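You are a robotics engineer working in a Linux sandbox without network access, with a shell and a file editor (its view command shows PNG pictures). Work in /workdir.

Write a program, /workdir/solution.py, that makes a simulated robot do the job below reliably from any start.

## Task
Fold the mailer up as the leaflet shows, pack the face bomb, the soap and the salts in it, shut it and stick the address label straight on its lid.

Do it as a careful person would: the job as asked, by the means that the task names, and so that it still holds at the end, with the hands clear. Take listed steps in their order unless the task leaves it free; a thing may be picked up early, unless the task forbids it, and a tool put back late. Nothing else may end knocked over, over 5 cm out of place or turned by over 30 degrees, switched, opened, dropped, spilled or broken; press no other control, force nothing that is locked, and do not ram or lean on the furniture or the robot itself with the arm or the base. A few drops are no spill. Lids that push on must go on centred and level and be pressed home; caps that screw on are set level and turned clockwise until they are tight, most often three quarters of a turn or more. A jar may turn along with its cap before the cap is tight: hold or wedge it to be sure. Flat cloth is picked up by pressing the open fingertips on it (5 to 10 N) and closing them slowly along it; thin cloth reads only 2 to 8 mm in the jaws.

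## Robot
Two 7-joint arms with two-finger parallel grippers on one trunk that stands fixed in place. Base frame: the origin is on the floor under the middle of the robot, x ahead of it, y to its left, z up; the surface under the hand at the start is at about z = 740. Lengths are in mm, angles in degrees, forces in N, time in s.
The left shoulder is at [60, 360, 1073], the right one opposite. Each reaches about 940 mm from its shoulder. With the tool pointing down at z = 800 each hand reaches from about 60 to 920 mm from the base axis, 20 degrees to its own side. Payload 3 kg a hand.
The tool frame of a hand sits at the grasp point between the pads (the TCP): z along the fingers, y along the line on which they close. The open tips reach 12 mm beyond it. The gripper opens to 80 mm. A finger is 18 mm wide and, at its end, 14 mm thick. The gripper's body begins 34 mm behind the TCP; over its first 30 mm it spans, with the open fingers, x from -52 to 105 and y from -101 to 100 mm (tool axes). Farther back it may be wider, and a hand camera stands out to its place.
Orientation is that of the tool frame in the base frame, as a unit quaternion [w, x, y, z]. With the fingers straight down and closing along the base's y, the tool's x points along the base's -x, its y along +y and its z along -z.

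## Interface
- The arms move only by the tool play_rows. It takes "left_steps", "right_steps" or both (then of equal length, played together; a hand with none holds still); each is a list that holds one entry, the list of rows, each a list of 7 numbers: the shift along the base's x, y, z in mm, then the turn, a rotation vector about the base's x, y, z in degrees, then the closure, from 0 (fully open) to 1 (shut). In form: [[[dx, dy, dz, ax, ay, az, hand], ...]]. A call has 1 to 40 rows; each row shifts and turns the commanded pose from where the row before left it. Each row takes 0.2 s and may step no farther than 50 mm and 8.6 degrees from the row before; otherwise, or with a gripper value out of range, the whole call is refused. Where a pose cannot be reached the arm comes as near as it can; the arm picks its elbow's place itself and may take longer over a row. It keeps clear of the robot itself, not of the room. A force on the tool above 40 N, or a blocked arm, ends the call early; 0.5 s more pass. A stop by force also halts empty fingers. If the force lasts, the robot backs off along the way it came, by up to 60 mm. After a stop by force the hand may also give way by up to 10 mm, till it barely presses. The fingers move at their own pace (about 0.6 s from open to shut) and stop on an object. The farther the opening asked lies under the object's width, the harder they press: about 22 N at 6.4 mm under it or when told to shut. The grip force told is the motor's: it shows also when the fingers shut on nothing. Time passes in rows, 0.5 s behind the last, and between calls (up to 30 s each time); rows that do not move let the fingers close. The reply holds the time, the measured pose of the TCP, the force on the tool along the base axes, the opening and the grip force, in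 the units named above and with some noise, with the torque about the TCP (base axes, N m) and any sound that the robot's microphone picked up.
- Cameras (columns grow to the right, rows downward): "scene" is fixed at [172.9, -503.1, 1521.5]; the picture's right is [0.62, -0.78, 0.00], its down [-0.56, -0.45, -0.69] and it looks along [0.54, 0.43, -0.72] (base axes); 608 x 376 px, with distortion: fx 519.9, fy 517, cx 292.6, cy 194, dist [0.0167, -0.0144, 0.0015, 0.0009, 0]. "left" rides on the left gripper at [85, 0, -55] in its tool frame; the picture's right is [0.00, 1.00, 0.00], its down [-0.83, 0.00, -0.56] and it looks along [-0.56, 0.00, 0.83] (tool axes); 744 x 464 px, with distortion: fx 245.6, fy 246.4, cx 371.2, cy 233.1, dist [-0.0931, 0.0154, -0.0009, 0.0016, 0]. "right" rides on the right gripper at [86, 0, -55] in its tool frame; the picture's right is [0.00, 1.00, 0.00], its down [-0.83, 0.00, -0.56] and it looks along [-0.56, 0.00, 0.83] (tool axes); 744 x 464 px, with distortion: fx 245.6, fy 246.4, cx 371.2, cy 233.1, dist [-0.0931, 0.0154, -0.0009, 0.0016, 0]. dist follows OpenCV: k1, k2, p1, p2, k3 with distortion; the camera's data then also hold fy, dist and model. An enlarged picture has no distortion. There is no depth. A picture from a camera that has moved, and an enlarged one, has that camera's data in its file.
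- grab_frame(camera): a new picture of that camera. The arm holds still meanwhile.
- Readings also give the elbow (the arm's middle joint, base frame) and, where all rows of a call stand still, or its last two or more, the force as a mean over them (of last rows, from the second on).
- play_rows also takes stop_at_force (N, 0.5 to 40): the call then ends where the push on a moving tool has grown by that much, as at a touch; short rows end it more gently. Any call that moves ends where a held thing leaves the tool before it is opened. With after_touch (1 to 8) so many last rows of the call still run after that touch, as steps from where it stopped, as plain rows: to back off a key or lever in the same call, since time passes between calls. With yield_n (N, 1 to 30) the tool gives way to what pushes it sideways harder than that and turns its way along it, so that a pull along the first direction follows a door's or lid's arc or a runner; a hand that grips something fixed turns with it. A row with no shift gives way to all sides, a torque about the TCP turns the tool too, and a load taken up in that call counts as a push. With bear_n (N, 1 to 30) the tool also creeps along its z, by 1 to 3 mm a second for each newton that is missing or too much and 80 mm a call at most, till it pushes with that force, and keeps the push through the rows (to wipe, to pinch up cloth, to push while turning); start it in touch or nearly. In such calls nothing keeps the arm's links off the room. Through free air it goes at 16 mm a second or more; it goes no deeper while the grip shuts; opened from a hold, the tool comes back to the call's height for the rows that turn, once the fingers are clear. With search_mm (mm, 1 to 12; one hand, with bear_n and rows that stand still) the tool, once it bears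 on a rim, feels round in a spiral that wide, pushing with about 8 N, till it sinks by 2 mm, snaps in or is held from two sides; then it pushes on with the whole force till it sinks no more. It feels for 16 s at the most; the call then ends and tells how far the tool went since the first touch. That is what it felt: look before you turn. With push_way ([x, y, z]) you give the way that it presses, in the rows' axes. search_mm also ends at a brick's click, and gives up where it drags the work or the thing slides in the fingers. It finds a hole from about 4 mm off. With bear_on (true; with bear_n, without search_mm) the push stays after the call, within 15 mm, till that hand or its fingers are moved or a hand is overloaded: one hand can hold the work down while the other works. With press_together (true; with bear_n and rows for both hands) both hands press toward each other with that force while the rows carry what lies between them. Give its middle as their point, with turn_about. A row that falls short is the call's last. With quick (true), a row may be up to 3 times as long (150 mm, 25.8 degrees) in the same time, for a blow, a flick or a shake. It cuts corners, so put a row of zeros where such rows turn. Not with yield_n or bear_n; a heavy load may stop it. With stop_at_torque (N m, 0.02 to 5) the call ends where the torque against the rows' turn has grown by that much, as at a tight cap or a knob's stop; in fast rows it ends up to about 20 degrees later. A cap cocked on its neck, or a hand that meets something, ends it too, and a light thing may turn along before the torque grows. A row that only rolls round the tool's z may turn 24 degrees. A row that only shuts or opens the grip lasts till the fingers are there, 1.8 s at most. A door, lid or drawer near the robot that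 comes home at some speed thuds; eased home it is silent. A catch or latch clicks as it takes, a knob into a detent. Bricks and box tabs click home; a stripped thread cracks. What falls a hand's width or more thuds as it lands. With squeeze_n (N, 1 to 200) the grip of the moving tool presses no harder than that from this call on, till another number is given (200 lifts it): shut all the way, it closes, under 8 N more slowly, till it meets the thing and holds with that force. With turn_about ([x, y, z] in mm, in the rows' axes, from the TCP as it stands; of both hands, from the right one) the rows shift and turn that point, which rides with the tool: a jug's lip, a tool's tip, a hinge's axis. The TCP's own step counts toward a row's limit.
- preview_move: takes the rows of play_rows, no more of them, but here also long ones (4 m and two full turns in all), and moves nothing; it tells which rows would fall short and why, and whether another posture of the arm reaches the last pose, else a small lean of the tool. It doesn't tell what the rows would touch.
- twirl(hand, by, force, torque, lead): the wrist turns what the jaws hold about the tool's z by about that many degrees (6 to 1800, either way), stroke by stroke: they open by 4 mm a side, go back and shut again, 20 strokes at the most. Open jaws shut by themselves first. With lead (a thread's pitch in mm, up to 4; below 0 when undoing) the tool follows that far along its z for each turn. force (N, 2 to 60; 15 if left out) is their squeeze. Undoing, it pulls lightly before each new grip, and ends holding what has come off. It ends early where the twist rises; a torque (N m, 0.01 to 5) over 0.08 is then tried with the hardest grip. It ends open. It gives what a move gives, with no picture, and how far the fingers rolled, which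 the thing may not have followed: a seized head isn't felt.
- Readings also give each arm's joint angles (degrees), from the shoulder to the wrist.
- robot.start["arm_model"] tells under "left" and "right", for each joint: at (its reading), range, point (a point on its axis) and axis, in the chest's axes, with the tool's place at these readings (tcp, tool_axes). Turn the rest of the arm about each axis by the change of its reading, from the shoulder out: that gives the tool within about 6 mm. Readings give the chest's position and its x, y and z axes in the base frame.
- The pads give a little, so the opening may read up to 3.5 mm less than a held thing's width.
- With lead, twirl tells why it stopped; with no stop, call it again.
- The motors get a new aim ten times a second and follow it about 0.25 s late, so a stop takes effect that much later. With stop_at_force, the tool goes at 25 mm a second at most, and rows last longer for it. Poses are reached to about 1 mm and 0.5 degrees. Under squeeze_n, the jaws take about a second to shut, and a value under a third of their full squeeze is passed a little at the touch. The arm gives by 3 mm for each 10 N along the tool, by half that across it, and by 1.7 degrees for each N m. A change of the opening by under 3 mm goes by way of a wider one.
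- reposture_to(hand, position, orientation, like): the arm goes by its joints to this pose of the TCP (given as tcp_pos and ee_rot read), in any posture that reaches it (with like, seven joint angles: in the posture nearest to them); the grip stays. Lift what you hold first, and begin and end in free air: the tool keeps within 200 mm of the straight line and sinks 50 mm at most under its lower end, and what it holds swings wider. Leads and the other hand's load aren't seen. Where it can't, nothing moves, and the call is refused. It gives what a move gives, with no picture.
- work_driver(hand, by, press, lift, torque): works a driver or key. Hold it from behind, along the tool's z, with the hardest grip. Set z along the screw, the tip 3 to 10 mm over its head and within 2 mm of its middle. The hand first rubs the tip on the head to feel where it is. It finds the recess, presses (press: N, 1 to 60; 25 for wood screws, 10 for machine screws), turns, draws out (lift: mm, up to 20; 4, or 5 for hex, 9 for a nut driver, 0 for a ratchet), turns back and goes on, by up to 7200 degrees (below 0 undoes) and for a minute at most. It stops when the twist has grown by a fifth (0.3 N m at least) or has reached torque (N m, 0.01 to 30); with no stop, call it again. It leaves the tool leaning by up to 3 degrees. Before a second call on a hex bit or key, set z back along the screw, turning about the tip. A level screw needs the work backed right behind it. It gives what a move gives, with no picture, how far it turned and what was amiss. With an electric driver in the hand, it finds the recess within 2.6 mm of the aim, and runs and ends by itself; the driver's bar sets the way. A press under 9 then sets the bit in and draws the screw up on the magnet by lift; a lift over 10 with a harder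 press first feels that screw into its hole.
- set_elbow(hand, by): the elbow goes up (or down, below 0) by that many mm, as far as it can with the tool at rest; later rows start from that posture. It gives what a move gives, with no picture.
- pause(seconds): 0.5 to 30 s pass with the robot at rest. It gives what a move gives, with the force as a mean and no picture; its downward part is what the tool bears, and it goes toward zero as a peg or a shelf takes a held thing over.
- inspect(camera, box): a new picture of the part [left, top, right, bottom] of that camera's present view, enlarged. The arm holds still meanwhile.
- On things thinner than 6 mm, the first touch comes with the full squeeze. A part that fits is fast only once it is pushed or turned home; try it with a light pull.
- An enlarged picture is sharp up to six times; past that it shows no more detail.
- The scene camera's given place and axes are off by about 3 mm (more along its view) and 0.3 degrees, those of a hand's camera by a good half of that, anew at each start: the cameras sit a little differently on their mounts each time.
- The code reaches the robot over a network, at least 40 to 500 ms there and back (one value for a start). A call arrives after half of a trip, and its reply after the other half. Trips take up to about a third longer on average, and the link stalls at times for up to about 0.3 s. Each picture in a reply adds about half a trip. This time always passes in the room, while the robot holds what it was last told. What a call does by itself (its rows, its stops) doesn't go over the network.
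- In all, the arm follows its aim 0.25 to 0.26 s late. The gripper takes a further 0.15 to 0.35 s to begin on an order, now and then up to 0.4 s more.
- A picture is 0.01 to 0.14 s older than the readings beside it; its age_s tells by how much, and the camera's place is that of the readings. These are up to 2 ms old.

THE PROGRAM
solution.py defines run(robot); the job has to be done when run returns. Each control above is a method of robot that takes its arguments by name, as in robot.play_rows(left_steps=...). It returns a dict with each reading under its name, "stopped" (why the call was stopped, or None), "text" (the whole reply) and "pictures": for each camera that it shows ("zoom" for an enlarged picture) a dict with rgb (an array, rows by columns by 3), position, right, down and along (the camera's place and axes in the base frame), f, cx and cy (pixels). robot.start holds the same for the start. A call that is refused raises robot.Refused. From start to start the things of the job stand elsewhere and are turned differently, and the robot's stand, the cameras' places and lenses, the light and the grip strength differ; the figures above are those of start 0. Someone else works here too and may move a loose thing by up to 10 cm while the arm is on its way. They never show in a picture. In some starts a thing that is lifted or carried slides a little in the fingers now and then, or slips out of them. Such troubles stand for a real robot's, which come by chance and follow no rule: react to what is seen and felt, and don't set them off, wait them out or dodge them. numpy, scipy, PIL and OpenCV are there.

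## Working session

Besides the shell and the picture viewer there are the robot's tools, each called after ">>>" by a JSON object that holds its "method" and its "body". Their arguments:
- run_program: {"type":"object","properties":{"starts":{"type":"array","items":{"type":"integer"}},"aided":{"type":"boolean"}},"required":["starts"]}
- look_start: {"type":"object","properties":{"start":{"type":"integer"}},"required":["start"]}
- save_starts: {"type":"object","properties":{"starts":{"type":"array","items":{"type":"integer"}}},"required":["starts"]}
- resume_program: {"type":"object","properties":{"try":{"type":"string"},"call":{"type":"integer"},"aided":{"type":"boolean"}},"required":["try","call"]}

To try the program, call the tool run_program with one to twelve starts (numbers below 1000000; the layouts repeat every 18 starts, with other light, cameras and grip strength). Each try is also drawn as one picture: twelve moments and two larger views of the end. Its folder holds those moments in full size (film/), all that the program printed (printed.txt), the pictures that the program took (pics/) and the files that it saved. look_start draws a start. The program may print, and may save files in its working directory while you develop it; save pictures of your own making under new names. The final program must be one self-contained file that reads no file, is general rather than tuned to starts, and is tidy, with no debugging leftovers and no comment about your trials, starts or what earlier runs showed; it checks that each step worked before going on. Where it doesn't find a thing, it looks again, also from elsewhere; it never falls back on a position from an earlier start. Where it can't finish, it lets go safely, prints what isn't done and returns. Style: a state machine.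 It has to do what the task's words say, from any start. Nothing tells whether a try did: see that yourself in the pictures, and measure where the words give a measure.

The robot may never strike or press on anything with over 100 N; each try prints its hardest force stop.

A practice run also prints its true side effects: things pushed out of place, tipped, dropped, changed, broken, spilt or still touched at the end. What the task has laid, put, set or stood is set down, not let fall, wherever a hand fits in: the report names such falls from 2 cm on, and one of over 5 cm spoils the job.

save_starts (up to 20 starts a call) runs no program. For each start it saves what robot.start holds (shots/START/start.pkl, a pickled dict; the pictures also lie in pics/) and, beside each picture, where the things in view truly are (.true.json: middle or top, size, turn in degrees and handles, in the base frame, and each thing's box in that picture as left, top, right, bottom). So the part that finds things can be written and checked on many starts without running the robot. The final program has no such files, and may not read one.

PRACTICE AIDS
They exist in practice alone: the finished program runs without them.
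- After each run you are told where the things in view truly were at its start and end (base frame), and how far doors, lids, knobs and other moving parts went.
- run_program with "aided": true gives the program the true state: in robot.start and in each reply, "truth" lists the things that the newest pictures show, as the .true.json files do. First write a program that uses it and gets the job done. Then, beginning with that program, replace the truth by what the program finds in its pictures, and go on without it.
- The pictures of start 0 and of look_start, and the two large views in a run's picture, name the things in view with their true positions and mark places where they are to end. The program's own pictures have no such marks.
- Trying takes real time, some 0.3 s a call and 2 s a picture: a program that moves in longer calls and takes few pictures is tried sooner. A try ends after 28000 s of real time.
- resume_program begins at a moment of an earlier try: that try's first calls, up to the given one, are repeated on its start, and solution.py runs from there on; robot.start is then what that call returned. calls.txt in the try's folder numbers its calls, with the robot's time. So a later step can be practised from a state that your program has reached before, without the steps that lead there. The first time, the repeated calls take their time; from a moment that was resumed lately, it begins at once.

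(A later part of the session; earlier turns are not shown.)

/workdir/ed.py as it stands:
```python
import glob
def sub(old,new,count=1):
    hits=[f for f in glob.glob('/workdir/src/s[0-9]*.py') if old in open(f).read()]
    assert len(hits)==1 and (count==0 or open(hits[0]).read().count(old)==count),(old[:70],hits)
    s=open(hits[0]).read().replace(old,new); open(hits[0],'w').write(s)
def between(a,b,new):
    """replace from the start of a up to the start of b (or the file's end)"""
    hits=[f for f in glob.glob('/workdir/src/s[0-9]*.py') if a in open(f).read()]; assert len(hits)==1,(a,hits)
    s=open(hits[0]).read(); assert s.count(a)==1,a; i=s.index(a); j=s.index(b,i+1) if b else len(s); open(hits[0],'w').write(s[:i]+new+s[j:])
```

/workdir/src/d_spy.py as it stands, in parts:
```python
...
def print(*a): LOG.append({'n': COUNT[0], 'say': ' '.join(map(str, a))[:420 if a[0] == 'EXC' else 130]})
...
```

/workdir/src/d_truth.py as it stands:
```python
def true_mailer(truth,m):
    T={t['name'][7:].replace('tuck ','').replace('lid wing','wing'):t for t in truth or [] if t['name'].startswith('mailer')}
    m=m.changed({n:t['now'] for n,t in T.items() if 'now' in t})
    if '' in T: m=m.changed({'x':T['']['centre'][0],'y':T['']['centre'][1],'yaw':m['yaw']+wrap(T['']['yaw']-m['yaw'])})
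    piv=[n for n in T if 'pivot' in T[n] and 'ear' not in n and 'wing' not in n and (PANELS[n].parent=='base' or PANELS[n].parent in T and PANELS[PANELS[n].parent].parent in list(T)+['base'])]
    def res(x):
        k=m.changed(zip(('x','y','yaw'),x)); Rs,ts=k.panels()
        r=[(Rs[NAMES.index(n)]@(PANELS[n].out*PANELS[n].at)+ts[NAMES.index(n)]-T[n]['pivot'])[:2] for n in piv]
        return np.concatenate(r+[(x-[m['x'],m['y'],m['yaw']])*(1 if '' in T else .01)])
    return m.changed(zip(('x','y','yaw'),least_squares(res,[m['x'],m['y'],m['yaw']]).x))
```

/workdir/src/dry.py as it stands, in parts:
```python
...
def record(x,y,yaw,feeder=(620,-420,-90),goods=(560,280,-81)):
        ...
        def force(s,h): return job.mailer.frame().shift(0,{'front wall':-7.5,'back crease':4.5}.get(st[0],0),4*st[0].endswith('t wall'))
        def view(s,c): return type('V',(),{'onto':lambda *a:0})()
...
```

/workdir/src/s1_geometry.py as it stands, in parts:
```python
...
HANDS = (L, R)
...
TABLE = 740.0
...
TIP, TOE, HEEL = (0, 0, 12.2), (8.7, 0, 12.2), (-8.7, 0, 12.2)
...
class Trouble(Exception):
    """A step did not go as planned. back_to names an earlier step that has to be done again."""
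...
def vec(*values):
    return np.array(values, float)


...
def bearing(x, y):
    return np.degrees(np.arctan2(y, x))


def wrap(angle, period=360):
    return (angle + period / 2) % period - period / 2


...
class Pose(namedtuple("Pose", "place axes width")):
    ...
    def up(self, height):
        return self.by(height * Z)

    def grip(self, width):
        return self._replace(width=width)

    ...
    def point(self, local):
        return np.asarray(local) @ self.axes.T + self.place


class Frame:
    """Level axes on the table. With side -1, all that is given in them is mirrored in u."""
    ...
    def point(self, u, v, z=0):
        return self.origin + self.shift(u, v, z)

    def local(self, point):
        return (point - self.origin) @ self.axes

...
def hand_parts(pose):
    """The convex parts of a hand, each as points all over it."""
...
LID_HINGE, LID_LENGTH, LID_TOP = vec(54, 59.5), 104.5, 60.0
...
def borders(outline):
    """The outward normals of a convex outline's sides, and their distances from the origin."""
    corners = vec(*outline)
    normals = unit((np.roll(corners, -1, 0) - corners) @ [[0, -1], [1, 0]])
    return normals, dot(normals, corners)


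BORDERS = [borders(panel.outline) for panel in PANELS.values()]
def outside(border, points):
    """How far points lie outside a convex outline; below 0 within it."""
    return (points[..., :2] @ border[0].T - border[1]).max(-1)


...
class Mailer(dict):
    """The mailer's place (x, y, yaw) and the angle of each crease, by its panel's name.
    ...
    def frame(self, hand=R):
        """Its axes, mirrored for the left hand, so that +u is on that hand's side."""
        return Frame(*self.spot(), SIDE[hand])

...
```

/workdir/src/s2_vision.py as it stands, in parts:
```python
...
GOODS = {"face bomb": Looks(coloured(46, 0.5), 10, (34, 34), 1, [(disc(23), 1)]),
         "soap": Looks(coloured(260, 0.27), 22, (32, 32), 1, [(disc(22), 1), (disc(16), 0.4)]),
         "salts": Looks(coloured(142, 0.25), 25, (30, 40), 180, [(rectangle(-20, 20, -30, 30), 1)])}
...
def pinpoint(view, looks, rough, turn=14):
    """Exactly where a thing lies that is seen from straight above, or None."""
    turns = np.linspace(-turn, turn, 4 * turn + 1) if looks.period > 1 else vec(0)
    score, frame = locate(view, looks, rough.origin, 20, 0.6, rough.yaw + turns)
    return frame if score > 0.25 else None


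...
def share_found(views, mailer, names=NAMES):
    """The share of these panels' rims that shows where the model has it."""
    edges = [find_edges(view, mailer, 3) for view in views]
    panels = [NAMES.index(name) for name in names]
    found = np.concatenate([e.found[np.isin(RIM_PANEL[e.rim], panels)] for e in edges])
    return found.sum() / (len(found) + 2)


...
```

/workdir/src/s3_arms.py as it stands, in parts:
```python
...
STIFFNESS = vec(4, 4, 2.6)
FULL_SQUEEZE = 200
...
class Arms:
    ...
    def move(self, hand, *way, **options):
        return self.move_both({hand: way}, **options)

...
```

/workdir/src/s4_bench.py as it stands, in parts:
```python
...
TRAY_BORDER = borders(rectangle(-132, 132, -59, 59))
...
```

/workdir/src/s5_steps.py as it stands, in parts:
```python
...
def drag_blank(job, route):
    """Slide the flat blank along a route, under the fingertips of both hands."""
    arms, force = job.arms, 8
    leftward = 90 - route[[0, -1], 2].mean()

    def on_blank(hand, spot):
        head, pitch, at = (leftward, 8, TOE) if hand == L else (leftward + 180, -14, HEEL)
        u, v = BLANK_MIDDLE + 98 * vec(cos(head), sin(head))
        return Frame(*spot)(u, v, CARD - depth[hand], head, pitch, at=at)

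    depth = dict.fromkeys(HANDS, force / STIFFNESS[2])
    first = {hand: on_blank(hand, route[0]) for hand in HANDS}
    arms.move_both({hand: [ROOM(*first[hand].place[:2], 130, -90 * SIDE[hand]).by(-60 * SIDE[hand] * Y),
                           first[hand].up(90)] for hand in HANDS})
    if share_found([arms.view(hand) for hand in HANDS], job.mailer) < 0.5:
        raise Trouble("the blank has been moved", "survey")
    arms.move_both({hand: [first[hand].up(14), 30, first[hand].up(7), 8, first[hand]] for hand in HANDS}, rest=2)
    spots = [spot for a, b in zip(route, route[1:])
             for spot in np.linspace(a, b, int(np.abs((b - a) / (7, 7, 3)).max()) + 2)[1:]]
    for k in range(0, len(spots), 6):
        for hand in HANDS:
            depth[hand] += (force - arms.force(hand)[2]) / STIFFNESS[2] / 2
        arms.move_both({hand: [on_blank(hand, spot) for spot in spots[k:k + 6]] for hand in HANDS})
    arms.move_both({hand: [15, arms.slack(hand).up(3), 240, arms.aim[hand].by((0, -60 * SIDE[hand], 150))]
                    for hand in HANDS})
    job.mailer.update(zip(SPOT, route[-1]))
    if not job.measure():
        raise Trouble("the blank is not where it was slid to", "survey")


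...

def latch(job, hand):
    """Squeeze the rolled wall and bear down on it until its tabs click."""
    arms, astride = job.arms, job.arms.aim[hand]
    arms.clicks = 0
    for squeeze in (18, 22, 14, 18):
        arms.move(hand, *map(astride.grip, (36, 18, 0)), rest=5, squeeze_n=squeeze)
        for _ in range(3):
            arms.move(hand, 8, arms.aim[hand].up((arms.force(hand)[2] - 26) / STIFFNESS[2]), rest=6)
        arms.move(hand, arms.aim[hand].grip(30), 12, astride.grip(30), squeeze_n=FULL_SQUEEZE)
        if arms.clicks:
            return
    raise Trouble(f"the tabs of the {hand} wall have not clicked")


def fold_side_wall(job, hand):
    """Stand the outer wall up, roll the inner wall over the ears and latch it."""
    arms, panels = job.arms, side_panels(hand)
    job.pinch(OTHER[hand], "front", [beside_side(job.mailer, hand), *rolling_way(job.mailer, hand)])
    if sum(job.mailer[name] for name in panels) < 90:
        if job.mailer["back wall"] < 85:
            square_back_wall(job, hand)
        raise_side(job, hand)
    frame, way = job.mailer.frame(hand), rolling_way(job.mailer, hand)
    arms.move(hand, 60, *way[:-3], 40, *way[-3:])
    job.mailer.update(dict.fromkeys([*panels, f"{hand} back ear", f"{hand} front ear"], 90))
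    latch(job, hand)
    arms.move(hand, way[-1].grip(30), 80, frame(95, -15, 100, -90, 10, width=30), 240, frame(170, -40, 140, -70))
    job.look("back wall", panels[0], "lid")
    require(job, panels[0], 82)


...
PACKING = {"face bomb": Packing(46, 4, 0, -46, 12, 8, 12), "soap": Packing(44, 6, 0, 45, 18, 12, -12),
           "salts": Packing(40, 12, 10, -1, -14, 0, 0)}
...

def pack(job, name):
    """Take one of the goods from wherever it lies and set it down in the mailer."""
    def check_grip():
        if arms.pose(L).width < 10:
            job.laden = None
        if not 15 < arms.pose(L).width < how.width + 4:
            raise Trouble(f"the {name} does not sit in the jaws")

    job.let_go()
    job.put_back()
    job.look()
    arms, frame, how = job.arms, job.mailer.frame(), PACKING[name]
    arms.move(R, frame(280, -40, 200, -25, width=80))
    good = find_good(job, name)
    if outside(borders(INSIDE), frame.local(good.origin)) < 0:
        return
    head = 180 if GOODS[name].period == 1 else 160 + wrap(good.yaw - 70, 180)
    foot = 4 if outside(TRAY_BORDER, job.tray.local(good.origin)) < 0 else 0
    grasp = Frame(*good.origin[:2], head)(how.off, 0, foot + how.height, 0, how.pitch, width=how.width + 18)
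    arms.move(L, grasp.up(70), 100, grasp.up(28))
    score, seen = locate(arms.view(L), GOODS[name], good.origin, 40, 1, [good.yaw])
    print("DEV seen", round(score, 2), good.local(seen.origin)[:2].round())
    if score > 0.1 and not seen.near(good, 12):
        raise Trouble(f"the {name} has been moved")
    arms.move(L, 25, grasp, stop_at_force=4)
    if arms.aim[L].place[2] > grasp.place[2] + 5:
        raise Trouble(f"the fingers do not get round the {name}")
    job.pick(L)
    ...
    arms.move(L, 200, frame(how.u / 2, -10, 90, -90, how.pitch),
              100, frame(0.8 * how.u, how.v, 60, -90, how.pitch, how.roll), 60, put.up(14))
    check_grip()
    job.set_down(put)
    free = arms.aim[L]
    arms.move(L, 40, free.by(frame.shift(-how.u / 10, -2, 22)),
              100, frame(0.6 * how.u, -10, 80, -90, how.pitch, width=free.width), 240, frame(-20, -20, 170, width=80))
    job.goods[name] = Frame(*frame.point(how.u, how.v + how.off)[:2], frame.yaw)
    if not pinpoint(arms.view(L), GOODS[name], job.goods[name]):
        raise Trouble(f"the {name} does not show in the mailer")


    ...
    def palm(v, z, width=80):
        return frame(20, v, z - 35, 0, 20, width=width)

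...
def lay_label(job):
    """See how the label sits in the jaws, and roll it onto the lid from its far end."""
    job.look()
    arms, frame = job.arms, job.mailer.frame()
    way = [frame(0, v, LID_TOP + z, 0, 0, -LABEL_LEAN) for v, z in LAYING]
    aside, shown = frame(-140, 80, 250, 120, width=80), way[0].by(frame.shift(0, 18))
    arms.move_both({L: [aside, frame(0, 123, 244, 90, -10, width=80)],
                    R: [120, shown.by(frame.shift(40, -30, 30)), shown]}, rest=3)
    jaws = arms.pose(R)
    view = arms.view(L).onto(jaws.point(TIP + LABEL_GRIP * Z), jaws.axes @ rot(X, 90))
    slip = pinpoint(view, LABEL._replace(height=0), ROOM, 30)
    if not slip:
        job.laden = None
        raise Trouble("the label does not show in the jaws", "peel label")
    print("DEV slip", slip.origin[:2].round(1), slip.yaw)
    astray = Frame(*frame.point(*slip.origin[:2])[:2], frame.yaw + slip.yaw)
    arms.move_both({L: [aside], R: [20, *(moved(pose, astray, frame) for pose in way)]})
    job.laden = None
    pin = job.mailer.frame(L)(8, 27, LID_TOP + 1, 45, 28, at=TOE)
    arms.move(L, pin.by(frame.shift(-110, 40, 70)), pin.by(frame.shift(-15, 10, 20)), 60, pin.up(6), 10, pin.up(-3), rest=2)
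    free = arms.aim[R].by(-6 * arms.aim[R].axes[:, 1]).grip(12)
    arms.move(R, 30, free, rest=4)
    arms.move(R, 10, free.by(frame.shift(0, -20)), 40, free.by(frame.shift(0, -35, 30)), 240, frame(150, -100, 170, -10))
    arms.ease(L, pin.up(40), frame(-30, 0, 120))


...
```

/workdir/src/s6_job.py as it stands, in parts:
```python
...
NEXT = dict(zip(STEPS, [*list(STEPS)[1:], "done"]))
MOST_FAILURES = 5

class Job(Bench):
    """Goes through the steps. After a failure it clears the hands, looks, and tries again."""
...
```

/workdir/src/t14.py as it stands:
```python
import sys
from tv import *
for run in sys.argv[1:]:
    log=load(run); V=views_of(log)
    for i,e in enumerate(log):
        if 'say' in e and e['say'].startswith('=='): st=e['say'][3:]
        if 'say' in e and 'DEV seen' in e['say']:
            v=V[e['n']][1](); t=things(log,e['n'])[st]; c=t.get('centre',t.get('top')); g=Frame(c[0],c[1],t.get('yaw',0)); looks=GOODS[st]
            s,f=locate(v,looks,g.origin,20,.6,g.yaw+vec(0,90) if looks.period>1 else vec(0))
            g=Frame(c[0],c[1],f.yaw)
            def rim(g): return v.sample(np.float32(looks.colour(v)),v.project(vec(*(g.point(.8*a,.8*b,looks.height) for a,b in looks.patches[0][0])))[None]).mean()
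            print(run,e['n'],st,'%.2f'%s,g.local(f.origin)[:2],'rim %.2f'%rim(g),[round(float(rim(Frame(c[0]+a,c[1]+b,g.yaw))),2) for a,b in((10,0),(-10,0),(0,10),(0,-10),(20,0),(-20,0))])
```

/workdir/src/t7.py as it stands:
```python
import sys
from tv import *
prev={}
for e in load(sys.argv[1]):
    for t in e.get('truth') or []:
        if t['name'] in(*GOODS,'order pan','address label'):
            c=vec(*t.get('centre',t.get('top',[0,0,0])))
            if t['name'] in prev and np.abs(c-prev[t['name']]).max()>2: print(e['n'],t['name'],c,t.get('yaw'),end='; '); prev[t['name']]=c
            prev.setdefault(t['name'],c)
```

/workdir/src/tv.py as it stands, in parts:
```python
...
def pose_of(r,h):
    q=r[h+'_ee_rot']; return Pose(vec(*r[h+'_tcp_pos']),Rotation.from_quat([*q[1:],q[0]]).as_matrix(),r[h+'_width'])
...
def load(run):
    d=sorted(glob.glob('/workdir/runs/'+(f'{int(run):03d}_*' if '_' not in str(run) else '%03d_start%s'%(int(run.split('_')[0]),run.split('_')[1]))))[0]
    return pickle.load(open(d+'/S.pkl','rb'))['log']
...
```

```bash
cd /workdir/src; cat > t15.py <<'E'
import sys
from tv import *
for run in sys.argv[1:]:
  log=load(run)
  for side in HANDS:
    prev=vec(0,0); out=[]; st=''
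    for e in log:
        T={t['name']:t for t in e.get('truth') or []}
        a,b=T.get(f'mailer {side} wall top'),T.get(f'mailer {side} inner wall')
        if a and b:
            x=vec(a['now'],b['now'])
            if np.abs(x-prev).max()>1.5 and x[0]>30: out.append('%d %s %.0f/%.0f'%(e['n'],[w for w in e['where'] if w[0] not in('move','move_both','view','<listcomp>','pause')][-1][0][:9],*x)); prev=x
    print(run,side,'; '.join(out))
E
python3 t15.py 79_118 79_119 79_121 79_122 79_127; python3 t7.py 79_124; python3 t14.py 79_124
```

```text
79_118 left 159 fold_side 96/48; 160 latch 84/82; 161 latch 80/87; 164 latch 75/86; 165 latch 70/110; 166 latch 80/100; 169 latch 81/98
79_118 right 190 fold_side 97/49; 191 latch 81/86; 192 latch 78/90; 194 latch 77/92; 195 latch 79/87; 196 latch 70/110; 197 latch 80/101; 200 latch 80/99
79_119 left 217 fold_side 95/48; 218 latch 83/83; 219 latch 80/86; 222 latch 80/80; 223 latch 69/111; 224 latch 80/101; 227 latch 91/89; 367 let_go 89/90
79_119 right 246 fold_side 97/50; 247 latch 73/99; 248 latch 80/100; 251 latch 89/90
79_121 left 187 fold_side 96/47; 188 latch 85/81; 189 latch 81/85; 191 latch 80/87; 192 latch 82/78; 193 latch 70/110; 195 latch 76/104; 196 latch 80/100; 197 latch 89/90
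79_121 right 216 fold_side 96/50; 217 latch 87/78; 218 latch 84/82; 220 latch 82/84; 221 latch 80/82; 222 latch 70/110; 223 latch 80/101; 226 latch 81/99
79_122 left 201 fold_side 97/47; 202 latch 89/75; 203 latch 86/79; 207 latch 70/110; 208 latch 75/105; 209 latch 80/101; 211 latch 83/96
79_122 right 230 fold_side 98/49; 231 latch 73/98; 232 latch 71/102; 233 latch 81/100; 235 latch 89/90
79_127 left 189 fold_side 95/49; 190 latch 82/84; 191 latch 79/88; 193 latch 77/90; 194 latch 77/85; 195 latch 69/111; 196 latch 80/101
79_127 right 223 fold_side 97/49; 224 latch 80/88; 225 latch 76/92; 228 latch 77/87; 229 latch 70/110; 230 latch 79/102; 233 latch 80/99
255 face bomb [524. 158. 836.] 21.0; 258 face bomb [552.  42. 773.] 23.0; 259 face bomb [553.  41. 759.] 23.0; 260 face bomb [552.  45. 755.] 23.0; 269 soap [752. 277. 754.] 86.0; 290 soap [527. 162. 830.] 84.0; 293 soap [558. -45. 768.] 81.0; 294 soap [559. -45. 757.] 81.0; 295 soap [559. -47. 753.] 82.0; 308 salts [535. 160. 830.] 88.0; 311 salts [536.   0. 768.] 88.0; 312 salts [536.   0. 758.] 88.0; 313 face bomb [555.  48. 755.] 21.0; 313 salts [536.   0. 754.] 88.0; 330 face bomb [554.  44. 755.] 21.0; 330 soap [560. -50. 753.] 82.0; 330 salts [536.  -4. 754.] 88.0; 378 address label [ 626. -350.  820.] -111.0; 379 address label [ 642. -357.  871.] -111.0; 380 address label [ 465. -149.  941.] -124.0; 383 address label [573.  -8. 840.] -92.0; 385 soap [556. -53. 753.] 82.0; 385 salts [533.  -6. 754.] 88.0; 385 address label [543.  -6. 810.] -92.0; 386 face bomb [551.  42. 755.] 21.0; 388 address label [538.  -6. 799.] -92.0; 79_124 252 face bomb 0.51 [-1.8  0. ] rim 0.87 [0.86, 0.54, 0.59, 0.46, 0.57, 0.37]
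79_124 270 soap 0.20 [ 4.2 -1.2] rim 0.63 [0.36, 0.71, 0.32, 0.36, 0.17, 0.72]
79_124 287 soap 0.22 [ 2.4 -0.6] rim 0.63 [0.21, 0.65, 0.27, 0.32, 0.13, 0.57]
79_124 305 salts 0.83 [-0.  -1.2] rim 1.00 [0.25, 1.0, 0.5, 0.5, 0.5, 0.5]
```

```bash
cd /workdir/src; cat > t16.py <<'E'
import sys
from tv import *
for run in sys.argv[1:]:
  log=load(run); on=0
  for e in log:
    if 'say' in e and e['say'].endswith('wall'): side=e['say'].split()[1]; on=0
    if 'click' in e.get('text',''): on=7; print(run,side)
    if on and 'left_tcp_pos' in e:
        on-=1; T={t['name']:t for t in e.get('truth') or []}; fr=Mailer(e['mailer']).frame()
        print('  ',e['n'],fr.local(pose_of(e,side).point(TIP)),vec(*e.get(side+'_mean force',e[side+'_force']))@fr.axes,e[side+'_width'],e[side+'_finger_force'],[T.get(f'mailer {side} {k}',{}).get('now') for k in('outer wall','wall top','inner wall')])
E
python3 t16.py 79_118 79_119 79_122
```

```text
79_118 left
   166 [-95.6   4.5  23.4] [-5.4 -3.8 22.5] 9.4 20.6 [90.3, 80.0, 100.4]
   167 [-95.4   4.6  23.3] [-5.9 -4.2 23.9] 9.4 20.3 [90.4, 80.0, 100.4]
   168 [-95.4   4.9  22.7] [-6.  -4.2 25. ] 9.4 20.1 [90.4, 80.0, 100.4]
   169 [-95.6   3.8  22.9] [-0.2  0.8  0.7] 30.5 0.1 [89.5, 81.0, 98.2]
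   170 [-172.3  -40.1  142. ] [ 0.1 -0.5  0. ] 0.2 19.8 [89.5, 81.0, None]
   171 [-151.3  -69.5  229.1] [-0.1 -0.   0.4] 80.3 0.1 [None, 81.0, 98.2]
79_118 right
   197 [94.6  4.3 22.5] [ 5.1 -3.1 20.7] 9.3 18.9 [90.4, 79.6, 100.7]
   198 [94.6  4.6 21.8] [ 4.2 -2.  23.6] 9.3 19.3 [90.3, 79.7, 100.7]
   199 [94.7  4.8 20.5] [ 6.8 -3.1 23.3] 9.3 18.9 [90.4, 79.7, 100.7]
   200 [94.9  4.6 23.3] [-0.2  0.4  1.5] 30.0 0.2 [89.5, 80.5, 98.7]
   201 [171.2 -42.4 140.8] [0.8 1.2 0. ] 0.1 19.2 [89.5, 80.5, 98.7]
   202 [150.7 -71.5 228.4] [-0.4 -0.1  0.7] 80.0 0.1 [89.5, 80.5, 98.7]
   203 [149.8 -70.6 229.9] [-0.1 -0.1  0.6] 80.0 0.1 [89.6, 80.5, 98.7]
79_119 left
   224 [-96.2   5.6  22.6] [-6.7 -2.6 20.4] 9.1 18.6 [90.4, 79.7, 100.7]
   225 [-96.2   5.8  21.5] [-7.3 -0.5 24. ] 9.1 18.6 [90.4, 79.7, 100.7]
   226 [-96.3   6.   20.4] [-7.  -0.4 23.6] 9.1 18.0 [90.4, 79.7, 100.7]
   227 [-93.9   4.   24. ] [-0.5 -0.2  0. ] 30.2 0.0 [89.5, 90.6, 88.7]
   228 [-170.5  -40.2  137.6] [ 0.   0.9 -0.3] 0.0 18.5 [None, 90.6, None]
   229 [-149.4  -68.9  230.1] [ 0.4  0.7 -0.4] 79.9 0.1 [None, None, None]
79_119 right
   248 [94.1  4.  18.8] [ 0.7 -2.7 13.8] 9.7 12.9 [89.7, 80.2, 100.2]
   249 [94.   4.5 17.2] [ 0.3 -2.9 18.5] 9.7 13.2 [90.0, 80.3, 100.1]
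   250 [93.9  4.5 17. ] [ 1.1 -1.5 23.8] 9.7 13.5 [90.0, 81.4, 99.0]
   251 [94.9  4.1 23.6] [-0.1 -0.6 -0.3] 30.3 0.0 [89.5, 89.2, 90.1]
   252 [169.9 -40.8 140. ] [-0.7  1.   0. ] 0.0 17.8 [None, 89.2, None]
   253 [149.9 -69.6 228.9] [0.5 0.1 1.2] 79.5 0.0 [None, None, None]
   256 [ 68.  122.7 138.8] [-0.8 -3.5 -1.3] 0.0 18.3 [None, None, None]
79_122 left
   209 [-95.9   5.1  23.3] [-6.  -3.5 23.1] 9.1 23.4 [90.4, 79.6, 100.8]
   210 [-95.7   5.2  23.3] [-6.8 -3.9 25.9] 9.1 22.7 [90.4, 79.6, 100.8]
   211 [-95.3   3.7  22.6] [ 1.3 -0.8 -0.2] 30.2 0.1 [89.5, 83.1, 96.1]
   212 [-172.8  -40.   138.1] [-0.4  0.3  0. ] 0.0 16.3 [None, 83.1, None]
   213 [-152.7  -69.2  230.7] [ 0.  -0.2 -0.2] 80.2 0.1 [None, None, None]
79_122 right
   233 [94.5  4.1 17.2] [ 0.4 -0.7  8.4] 9.5 14.6 [89.8, 80.6, 99.8]
   234 [94.2  4.2 17. ] [ 5.3 -5.2 27.8] 9.5 15.6 [90.1, 81.5, 98.9]
   235 [94.3  4.3 24.1] [-0.6 -0.9 -0.1] 30.5 0.0 [89.5, 89.3, 90.0]
   236 [171.  -39.4 139.2] [-0.2 -0.1 -0.3] 0.2 16.6 [None, 89.3, None]
   237 [150.4 -69.3 230.4] [ 0.9 -0.1 -0.9] 79.9 0.1 [None, None, None]
   238 [149.8 -70.1 229.9] [-1.1  0.3  0.3] 79.9 0.0 [None, None, None]
   241 [ 70.2 124.7 139.3] [ 0.5 -1.8  0.1] 0.1 18.0 [None, None, None]
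```

```bash
cd /workdir; cat > /tmp/e.py <<'E'
from ed import *
between('def latch(job, hand):','def fold_side_wall','''def latch(job, hand):
    """Squeeze the rolled wall and bear down on it until its tabs click, then press it home with the palm."""
    arms, astride = job.arms, job.arms.aim[hand].grip(30)
    arms.clicks = 0
    for squeeze in (18, 22, 14, 18):
        arms.move(hand, *map(astride.grip, (36, 18, 0)), rest=5, squeeze_n=squeeze)
        for _ in range(3):
            arms.move(hand, 8, arms.aim[hand].up((arms.force(hand)[2] - 26) / STIFFNESS[2]), rest=6)
        arms.move(hand, arms.aim[hand].grip(30), 12, astride, squeeze_n=FULL_SQUEEZE)
        if arms.clicks:
            arms.move(hand, 10, astride.up(-16), rest=8)
            arms.move(hand, 15, astride)
            return
    raise Trouble(f"the tabs of the {hand} wall have not clicked")


''')
sub('arms.move(hand, way[-1].grip(30), 80, frame(95, -15','arms.move(hand, 80, frame(95, -15')
sub('def pack(job, name):','''def best_grasp(job, name):
    """The grasp on a good that keeps the hand most clear of the mailer, the other goods and the tray's rim."""
    good, how = job.goods[name], PACKING[name]
    in_tray = outside(TRAY_BORDER, job.tray.local(good.origin)) < 0
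    neighbours = [(job.mailer.frame(), BORDERS[0], LID_TOP + 6)]
    neighbours += [(job.goods[other], borders(GOODS[other].patches[0][0]), 30) for other in GOODS if other != name]

    def grasp(head):
        return Frame(*good.origin[:2], head)(how.off, 0, 4 * in_tray + how.height, 0, how.pitch, width=how.width + 18)

    def drawback(head):
        points = np.vstack(hand_parts(grasp(head)))
        *gaps, rim = (outside(border, frame.local(points[points[:, 2] < TABLE + height]))
                      for frame, border, height in [*neighbours, (job.tray, TRAY_BORDER, 20)])
        astride_rim = max(rim.max() + 8 if in_tray else -rim.min(), 0)
        return sum(max(10 - gap.min(), 0) for gap in gaps) + astride_rim / 4 + abs(head - 180) / 30

    return grasp(min(range(90, 256, 15), key=drawback) if GOODS[name].period == 1 else 160 + wrap(good.yaw - 70, 180))


def pack(job, name):''')
between('    head = 180 if GOODS[name].period','    arms.move(L, grasp.up(70)','    grasp = best_grasp(job, name)\n    print("DEV head", round(bearing(*grasp.axes[:2, 0])))\n')
sub('''    if not pinpoint(arms.view(L), GOODS[name], job.goods[name]):
''','''    view = arms.view(L)
    print("DEV share", round(share_found([view], job.mailer), 2))
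    if not pinpoint(view, GOODS[name], job.goods[name]):
''')
sub('''    spots = [spot for a, b in zip(route''','''    print("DEV down", round(share_found([arms.view(hand) for hand in HANDS], job.mailer), 2))
    spots = [spot for a, b in zip(route''')
sub('for spot in spots[k:k + 6]] for hand in HANDS})','for spot in spots[k:k + 6]] for hand in HANDS}, patience=4)')
sub('MOST_FAILURES = 5','MOST_FAILURES = 6')
E
PYTHONPATH=. python3 /tmp/e.py; ./mk; cd src; cat > x.py <<'E'
from dry import *
REC=record(545,0,-92)
print(len(REC))
job=Job.__new__(Job); job.mailer=Mailer(x=545,y=0,yaw=-92); job.tray=Frame(560,330,90)
for s in [(560,330),(560,360),(585,355),(530,330),(540,160),(540,130),(470,330)]:
    job.goods={'face bomb':Frame(560,46,0),'soap':Frame(*s,0),'salts':Frame(560,415,0)}
    print(s,round(bearing(*best_grasp(job,'soap').axes[:2,0])))
E
python3 x.py
```

```text
dry front crease Trouble("the fingers do not meet the blank's edge")
dry back crease Trouble('the back wall stands at 0 degrees')
dry back wall Trouble('the back wall stands at 0 degrees')
DEV head 180
dry face bomb AttributeError("'V' object has no attribute 'sample'")
DEV head -165
dry soap AttributeError("'V' object has no attribute 'sample'")
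DEV head -171
dry salts AttributeError("'V' object has no attribute 'sample'")
DEV slip [0. 0.] 0
977
(560, 330) -150
(560, 360) 90
(585, 355) 150
(530, 330) -165
(540, 160) 120
(540, 130) 90
(470, 330) 180
```

>>> {"method": "run_program", "body": {"starts": [128,129,130,131,132,133,134,135,136,137], "aided": true}}

```text
start 128: the program ran to its end; ended at 905 s after 400 calls; force stops 1, the hardest at 40 N; side effects: none; picture: runs/080_start128/film.png
truly, at the start (base frame, mm): mailer middle [587.0, -70.0, 741.0], turned -89.0 degrees; face bomb middle [751.0, 298.0, 756.0], turned 121.0 degrees; mailer inside top [591.0, -70.0, 743.0], turned -89.0 degrees; soap middle [749.0, 213.0, 754.0], turned 179.0 degrees; salts middle [747.0, 128.0, 755.0], turned 179.0 degrees; address label middle [622.0, -423.0, 815.0], turned -57.0 degrees; mailer right outer wall middle [590.0, -198.0, 741.0], turned to -0.0 degrees (shut 90.0, open 0.0); mailer right wall top middle [591.0, -230.0, 741.0], turned to 0.0 degrees (shut 90.0, open 0.0); mailer right back ear middle [672.0, -187.0, 741.0], turned to 0.0 degrees (shut 90.0, open 0.0); mailer right inner wall middle [592.0, -262.0, 741.0], turned to 0.0 degrees (shut 90.0, open 0.0); mailer left inner wall middle [582.0, 121.0, 741.0], turned to 0.0 degrees (shut 90.0, open 0.0); mailer right front ear middle [509.0, -191.0, 741.0], turned to -0.0 degrees (shut 90.0, open 0.0); label feeder middle [658.0, -400.0, 777.0], turned -57.0 degrees; mailer right lid wing middle [755.0, -174.0, 741.0], turned to 0.0 degrees (shut 90.0, open 0.0); mailer left wall top middle [583.0, 89.0, 741.0], turned to 0.0 degrees (shut 90.0, open 0.0); mailer back wall middle [670.0, -68.0, 741.0], turned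 to -0.0 degrees (shut 90.0, open 0.0)
truly, at the end (base frame, mm): address label middle [540.0, -112.0, 799.0], turned -104.0 degrees; mailer left wall top middle [566.0, -19.0, 800.0], turned to 85.5 degrees (shut 90.0, open 0.0); mailer right wall top middle [521.0, -204.0, 800.0], turned to 85.9 degrees (shut 90.0, open 0.0); mailer right front ear middle [489.0, -197.0, 771.0], turned to 89.4 degrees (shut 90.0, open 0.0); mailer left front ear middle [534.0, -12.0, 771.0], turned to 89.4 degrees (shut 90.0, open 0.0); mailer right lid wing middle [524.0, -195.0, 776.0], turned to 93.5 degrees (shut 90.0, open 0.0); mailer left lid wing middle [564.0, -29.0, 776.0], turned to 94.3 degrees (shut 90.0, open 0.0); mailer left outer wall middle [567.0, -16.0, 771.0], turned to 89.5 degrees (shut 90.0, open 0.0); mailer right outer wall middle [520.0, -208.0, 771.0], turned to 89.5 degrees (shut 90.0, open 0.0); mailer left inner wall middle [565.0, -23.0, 772.0], turned to 93.7 degrees (shut 90.0, open 0.0); mailer right inner wall middle [522.0, -201.0, 772.0], turned to 93.4 degrees (shut 90.0, open 0.0); mailer lid middle [544.0, -112.0, 797.0], turned to 91.3 degrees (shut 90.0, open 0.0); mailer front wall middle [489.0, -99.0, 770.0], turned to 85.6 degrees (shut 90.0, open 0.0); mailer tuck flap middle [493.0, -100.0, 769.0], turned to 88.1 degrees (shut 90.0, open 0.0); mailer back wall middle [595.0, -125.0, 771.0], turned to 91.2 degrees (shut 90.0, open 0.0); label feeder middle [658.0, -400.0, 777.0], turned -57.0 degrees
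truly, parts that move: mailer right outer wall turns from 90 (shut) to 0 (open) degrees: -0 at the start, -0 to 90.4 on the way, 89.5 at the end; mailer right wall top turns from 90 (shut) to 0 (open) degrees: 0 at the start, 0 to 93.1 on the way, 85.9 at the end; mailer right back ear turns from 90 (shut) to 0 (open) degrees: 0 at the start, -9.3 to 147.7 on the way, 89.5 at the end; mailer right inner wall turns from 90 (shut) to 0 (open) degrees: 0 at the start, 0 to 106.2 on the way, 93.4 at the end; mailer left inner wall turns from 90 (shut) to 0 (open) degrees: 0 at the start, 0 to 111.1 on the way, 93.7 at the end; mailer right front ear turns from 90 (shut) to 0 (open) degrees: -0 at the start, -46 to 152.5 on the way, 89.4 at the end; mailer right lid wing turns from 90 (shut) to 0 (open) degrees: 0 at the start, 0 to 160.8 on the way, 93.5 at the end; mailer left wall top turns from 90 (shut) to 0 (open) degrees: 0 at the start, -0.8 to 92.1 on the way, 85.5 at the end

start 129: the program ran to its end; ended at 1006 s after 371 calls; force stops 0; side effects: none; picture: runs/080_start129/film.png
truly, at the start (base frame, mm): mailer middle [588.0, -59.0, 741.0], turned -57.0 degrees; face bomb middle [619.0, 423.0, 756.0], turned 99.0 degrees; mailer inside top [591.0, -56.0, 743.0], turned -57.0 degrees; soap middle [586.0, 345.0, 754.0], turned 157.0 degrees; salts middle [552.0, 267.0, 755.0], turned 157.0 degrees; address label middle [654.0, -380.0, 815.0], turned -117.0 degrees; mailer front wall middle [519.0, -104.0, 741.0], turned to 0.0 degrees (shut 90.0, open 0.0); mailer right front ear middle [585.0, -203.0, 741.0], turned to -0.0 degrees (shut 90.0, open 0.0); mailer right outer wall middle [658.0, -165.0, 741.0], turned to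 -0.0 degrees (shut 90.0, open 0.0); mailer right wall top middle [676.0, -192.0, 741.0], turned to 0.0 degrees (shut 90.0, open 0.0); order pan middle [586.0, 345.0, 745.0], turned 157.0 degrees; mailer left inner wall middle [483.0, 102.0, 741.0], turned to 0.0 degrees (shut 90.0, open 0.0); mailer left front ear middle [455.0, -4.0, 741.0], turned to -0.0 degrees (shut 90.0, open 0.0); mailer right inner wall middle [693.0, -219.0, 741.0], turned to 0.0 degrees (shut 90.0, open 0.0); mailer back wall middle [658.0, -13.0, 741.0], turned to -0.0 degrees (shut 90.0, open 0.0); mailer right back ear middle [721.0, -113.0, 741.0], turned to 0.0 degrees (shut 90.0, open 0.0)
truly, at the end (base frame, mm): address label middle [537.0, -38.0, 799.0], turned -96.0 degrees; mailer left wall top middle [546.0, 59.0, 800.0], turned to 85.9 degrees (shut 90.0, open 0.0); mailer right wall top middle [526.0, -130.0, 800.0], turned to 86.1 degrees (shut 90.0, open 0.0); mailer left front ear middle [513.0, 63.0, 771.0], turned to 89.4 degrees (shut 90.0, open 0.0); mailer right front ear middle [493.0, -126.0, 771.0], turned to 89.4 degrees (shut 90.0, open 0.0); mailer left lid wing middle [546.0, 50.0, 776.0], turned to 91.5 degrees (shut 90.0, open 0.0); mailer right lid wing middle [527.0, -121.0, 776.0], turned to 92.1 degrees (shut 90.0, open 0.0); mailer left outer wall middle [546.0, 63.0, 771.0], turned to 89.5 degrees (shut 90.0, open 0.0); mailer right outer wall middle [525.0, -133.0, 771.0], turned to 89.5 degrees (shut 90.0, open 0.0); mailer left inner wall middle [545.0, 56.0, 772.0], turned to 93.4 degrees (shut 90.0, open 0.0); mailer right inner wall middle [526.0, -126.0, 771.0], turned to 93.2 degrees (shut 90.0, open 0.0); mailer lid middle [536.0, -35.0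, 797.0], turned to 91.3 degrees (shut 90.0, open 0.0); mailer front wall middle [480.0, -29.0, 770.0], turned to 85.3 degrees (shut 90.0, open 0.0); mailer tuck flap middle [485.0, -30.0, 769.0], turned to 88.2 degrees (shut 90.0, open 0.0); mailer back wall middle [589.0, -41.0, 771.0], turned to 91.3 degrees (shut 90.0, open 0.0); order pan middle [586.0, 345.0, 745.0], turned 157.0 degrees
truly, parts that move: mailer front wall turns from 90 (shut) to 0 (open) degrees: 0 at the start, 0 to 146.2 on the way, 85.3 at the end; mailer right front ear turns from 90 (shut) to 0 (open) degrees: -0 at the start, -27.5 to 156.1 on the way, 89.4 at the end; mailer right outer wall turns from 90 (shut) to 0 (open) degrees: -0 at the start, -0 to 90.5 on the way, 89.5 at the end; mailer right wall top turns from 90 (shut) to 0 (open) degrees: 0 at the start, 0 to 96.7 on the way, 86.1 at the end; mailer left inner wall turns from 90 (shut) to 0 (open) degrees: 0 at the start, 0 to 110.6 on the way, 93.4 at the end; mailer left front ear turns from 90 (shut) to 0 (open) degrees: -0 at the start, -27.5 to 155 on the way, 89.4 at the end; mailer right inner wall turns from 90 (shut) to 0 (open) degrees: 0 at the start, 0 to 110.4 on the way, 93.2 at the end; mailer back wall turns from 90 (shut) to 0 (open) degrees: -0 at the start, -0 to 146.5 on the way, 91.3 at the end

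start 130: the program ran to its end; ended at 850 s after 364 calls; force stops 0; side effects: none; picture: runs/080_start130/film.png
truly, at the start (base frame, mm): mailer middle [578.0, -73.0, 741.0], turned -105.0 degrees; face bomb middle [866.0, 281.0, 756.0], turned 34.0 degrees; mailer inside top [581.0, -74.0, 743.0], turned -105.0 degrees; soap middle [781.0, 278.0, 754.0], turned 92.0 degrees; salts middle [696.0, 275.0, 755.0], turned 92.0 degrees; address label middle [679.0, -375.0, 815.0], turned -57.0 degrees; mailer right outer wall middle [544.0, -196.0, 741.0], turned to -0.0 degrees (shut 90.0, open 0.0); mailer right wall top middle [536.0, -227.0, 741.0], turned to 0.0 degrees (shut 90.0, open 0.0); mailer right front ear middle [468.0, -166.0, 741.0], turned to -0.0 degrees (shut 90.0, open 0.0); mailer right inner wall middle [527.0, -258.0, 741.0], turned to 0.0 degrees (shut 90.0, open 0.0); mailer right back ear middle [625.0, -209.0, 741.0], turned to 0.0 degrees (shut 90.0, open 0.0); mailer left inner wall middle [628.0, 112.0, 741.0], turned to 0.0 degrees (shut 90.0, open 0.0); mailer left wall top middle [619.0, 81.0, 741.0], turned to 0.0 degrees (shut 90.0, open 0.0); mailer front wall middle [498.0, -51.0, 741.0], turned to 0.0 degrees (shut 90.0, open 0.0); mailer back wall middle [658.0, -95.0, 741.0], turned to -0.0 degrees (shut 90.0, open 0.0); order pan middle [781.0, 278.0, 745.0], turned 92.0 degrees
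truly, at the end (base frame, mm): address label middle [542.0, -22.0, 799.0], turned -95.0 degrees; mailer left wall top middle [551.0, 73.0, 800.0], turned to 86.1 degrees (shut 90.0, open 0.0); mailer right wall top middle [534.0, -116.0, 800.0], turned to 86.0 degrees (shut 90.0, open 0.0); mailer left front ear middle [518.0, 76.0, 771.0], turned to 89.4 degrees (shut 90.0, open 0.0); mailer right front ear middle [501.0, -113.0, 771.0], turned to 89.4 degrees (shut 90.0, open 0.0); mailer left lid wing middle [551.0, 64.0, 776.0], turned to 93.3 degrees (shut 90.0, open 0.0); mailer right lid wing middle [536.0, -107.0, 776.0], turned to 93.0 degrees (shut 90.0, open 0.0); mailer left outer wall middle [551.0, 77.0, 771.0], turned to 89.5 degrees (shut 90.0, open 0.0); mailer right outer wall middle [533.0, -120.0, 771.0], turned to 89.5 degrees (shut 90.0, open 0.0); mailer left inner wall middle [550.0, 70.0, 771.0], turned to 93.2 degrees (shut 90.0, open 0.0); mailer right inner wall middle [534.0, -112.0, 772.0], turned to 93.3 degrees (shut 90.0, open 0.0); mailer lid middle [543.0, -21.0, 797.0], turned to 91.7 degrees (shut 90.0, open 0.0); mailer front wall middle [486.0, -16.0, 770.0], turned to 85.4 degrees (shut 90.0, open 0.0); mailer tuck flap middle [491.0, -17.0, 769.0], turned to 87.7 degrees (shut 90.0, open 0.0); mailer back wall middle [596.0, -26.0, 771.0], turned to 90.8 degrees (shut 90.0, open 0.0); label feeder middle [715.0, -351.0, 777.0], turned -57.0 degrees
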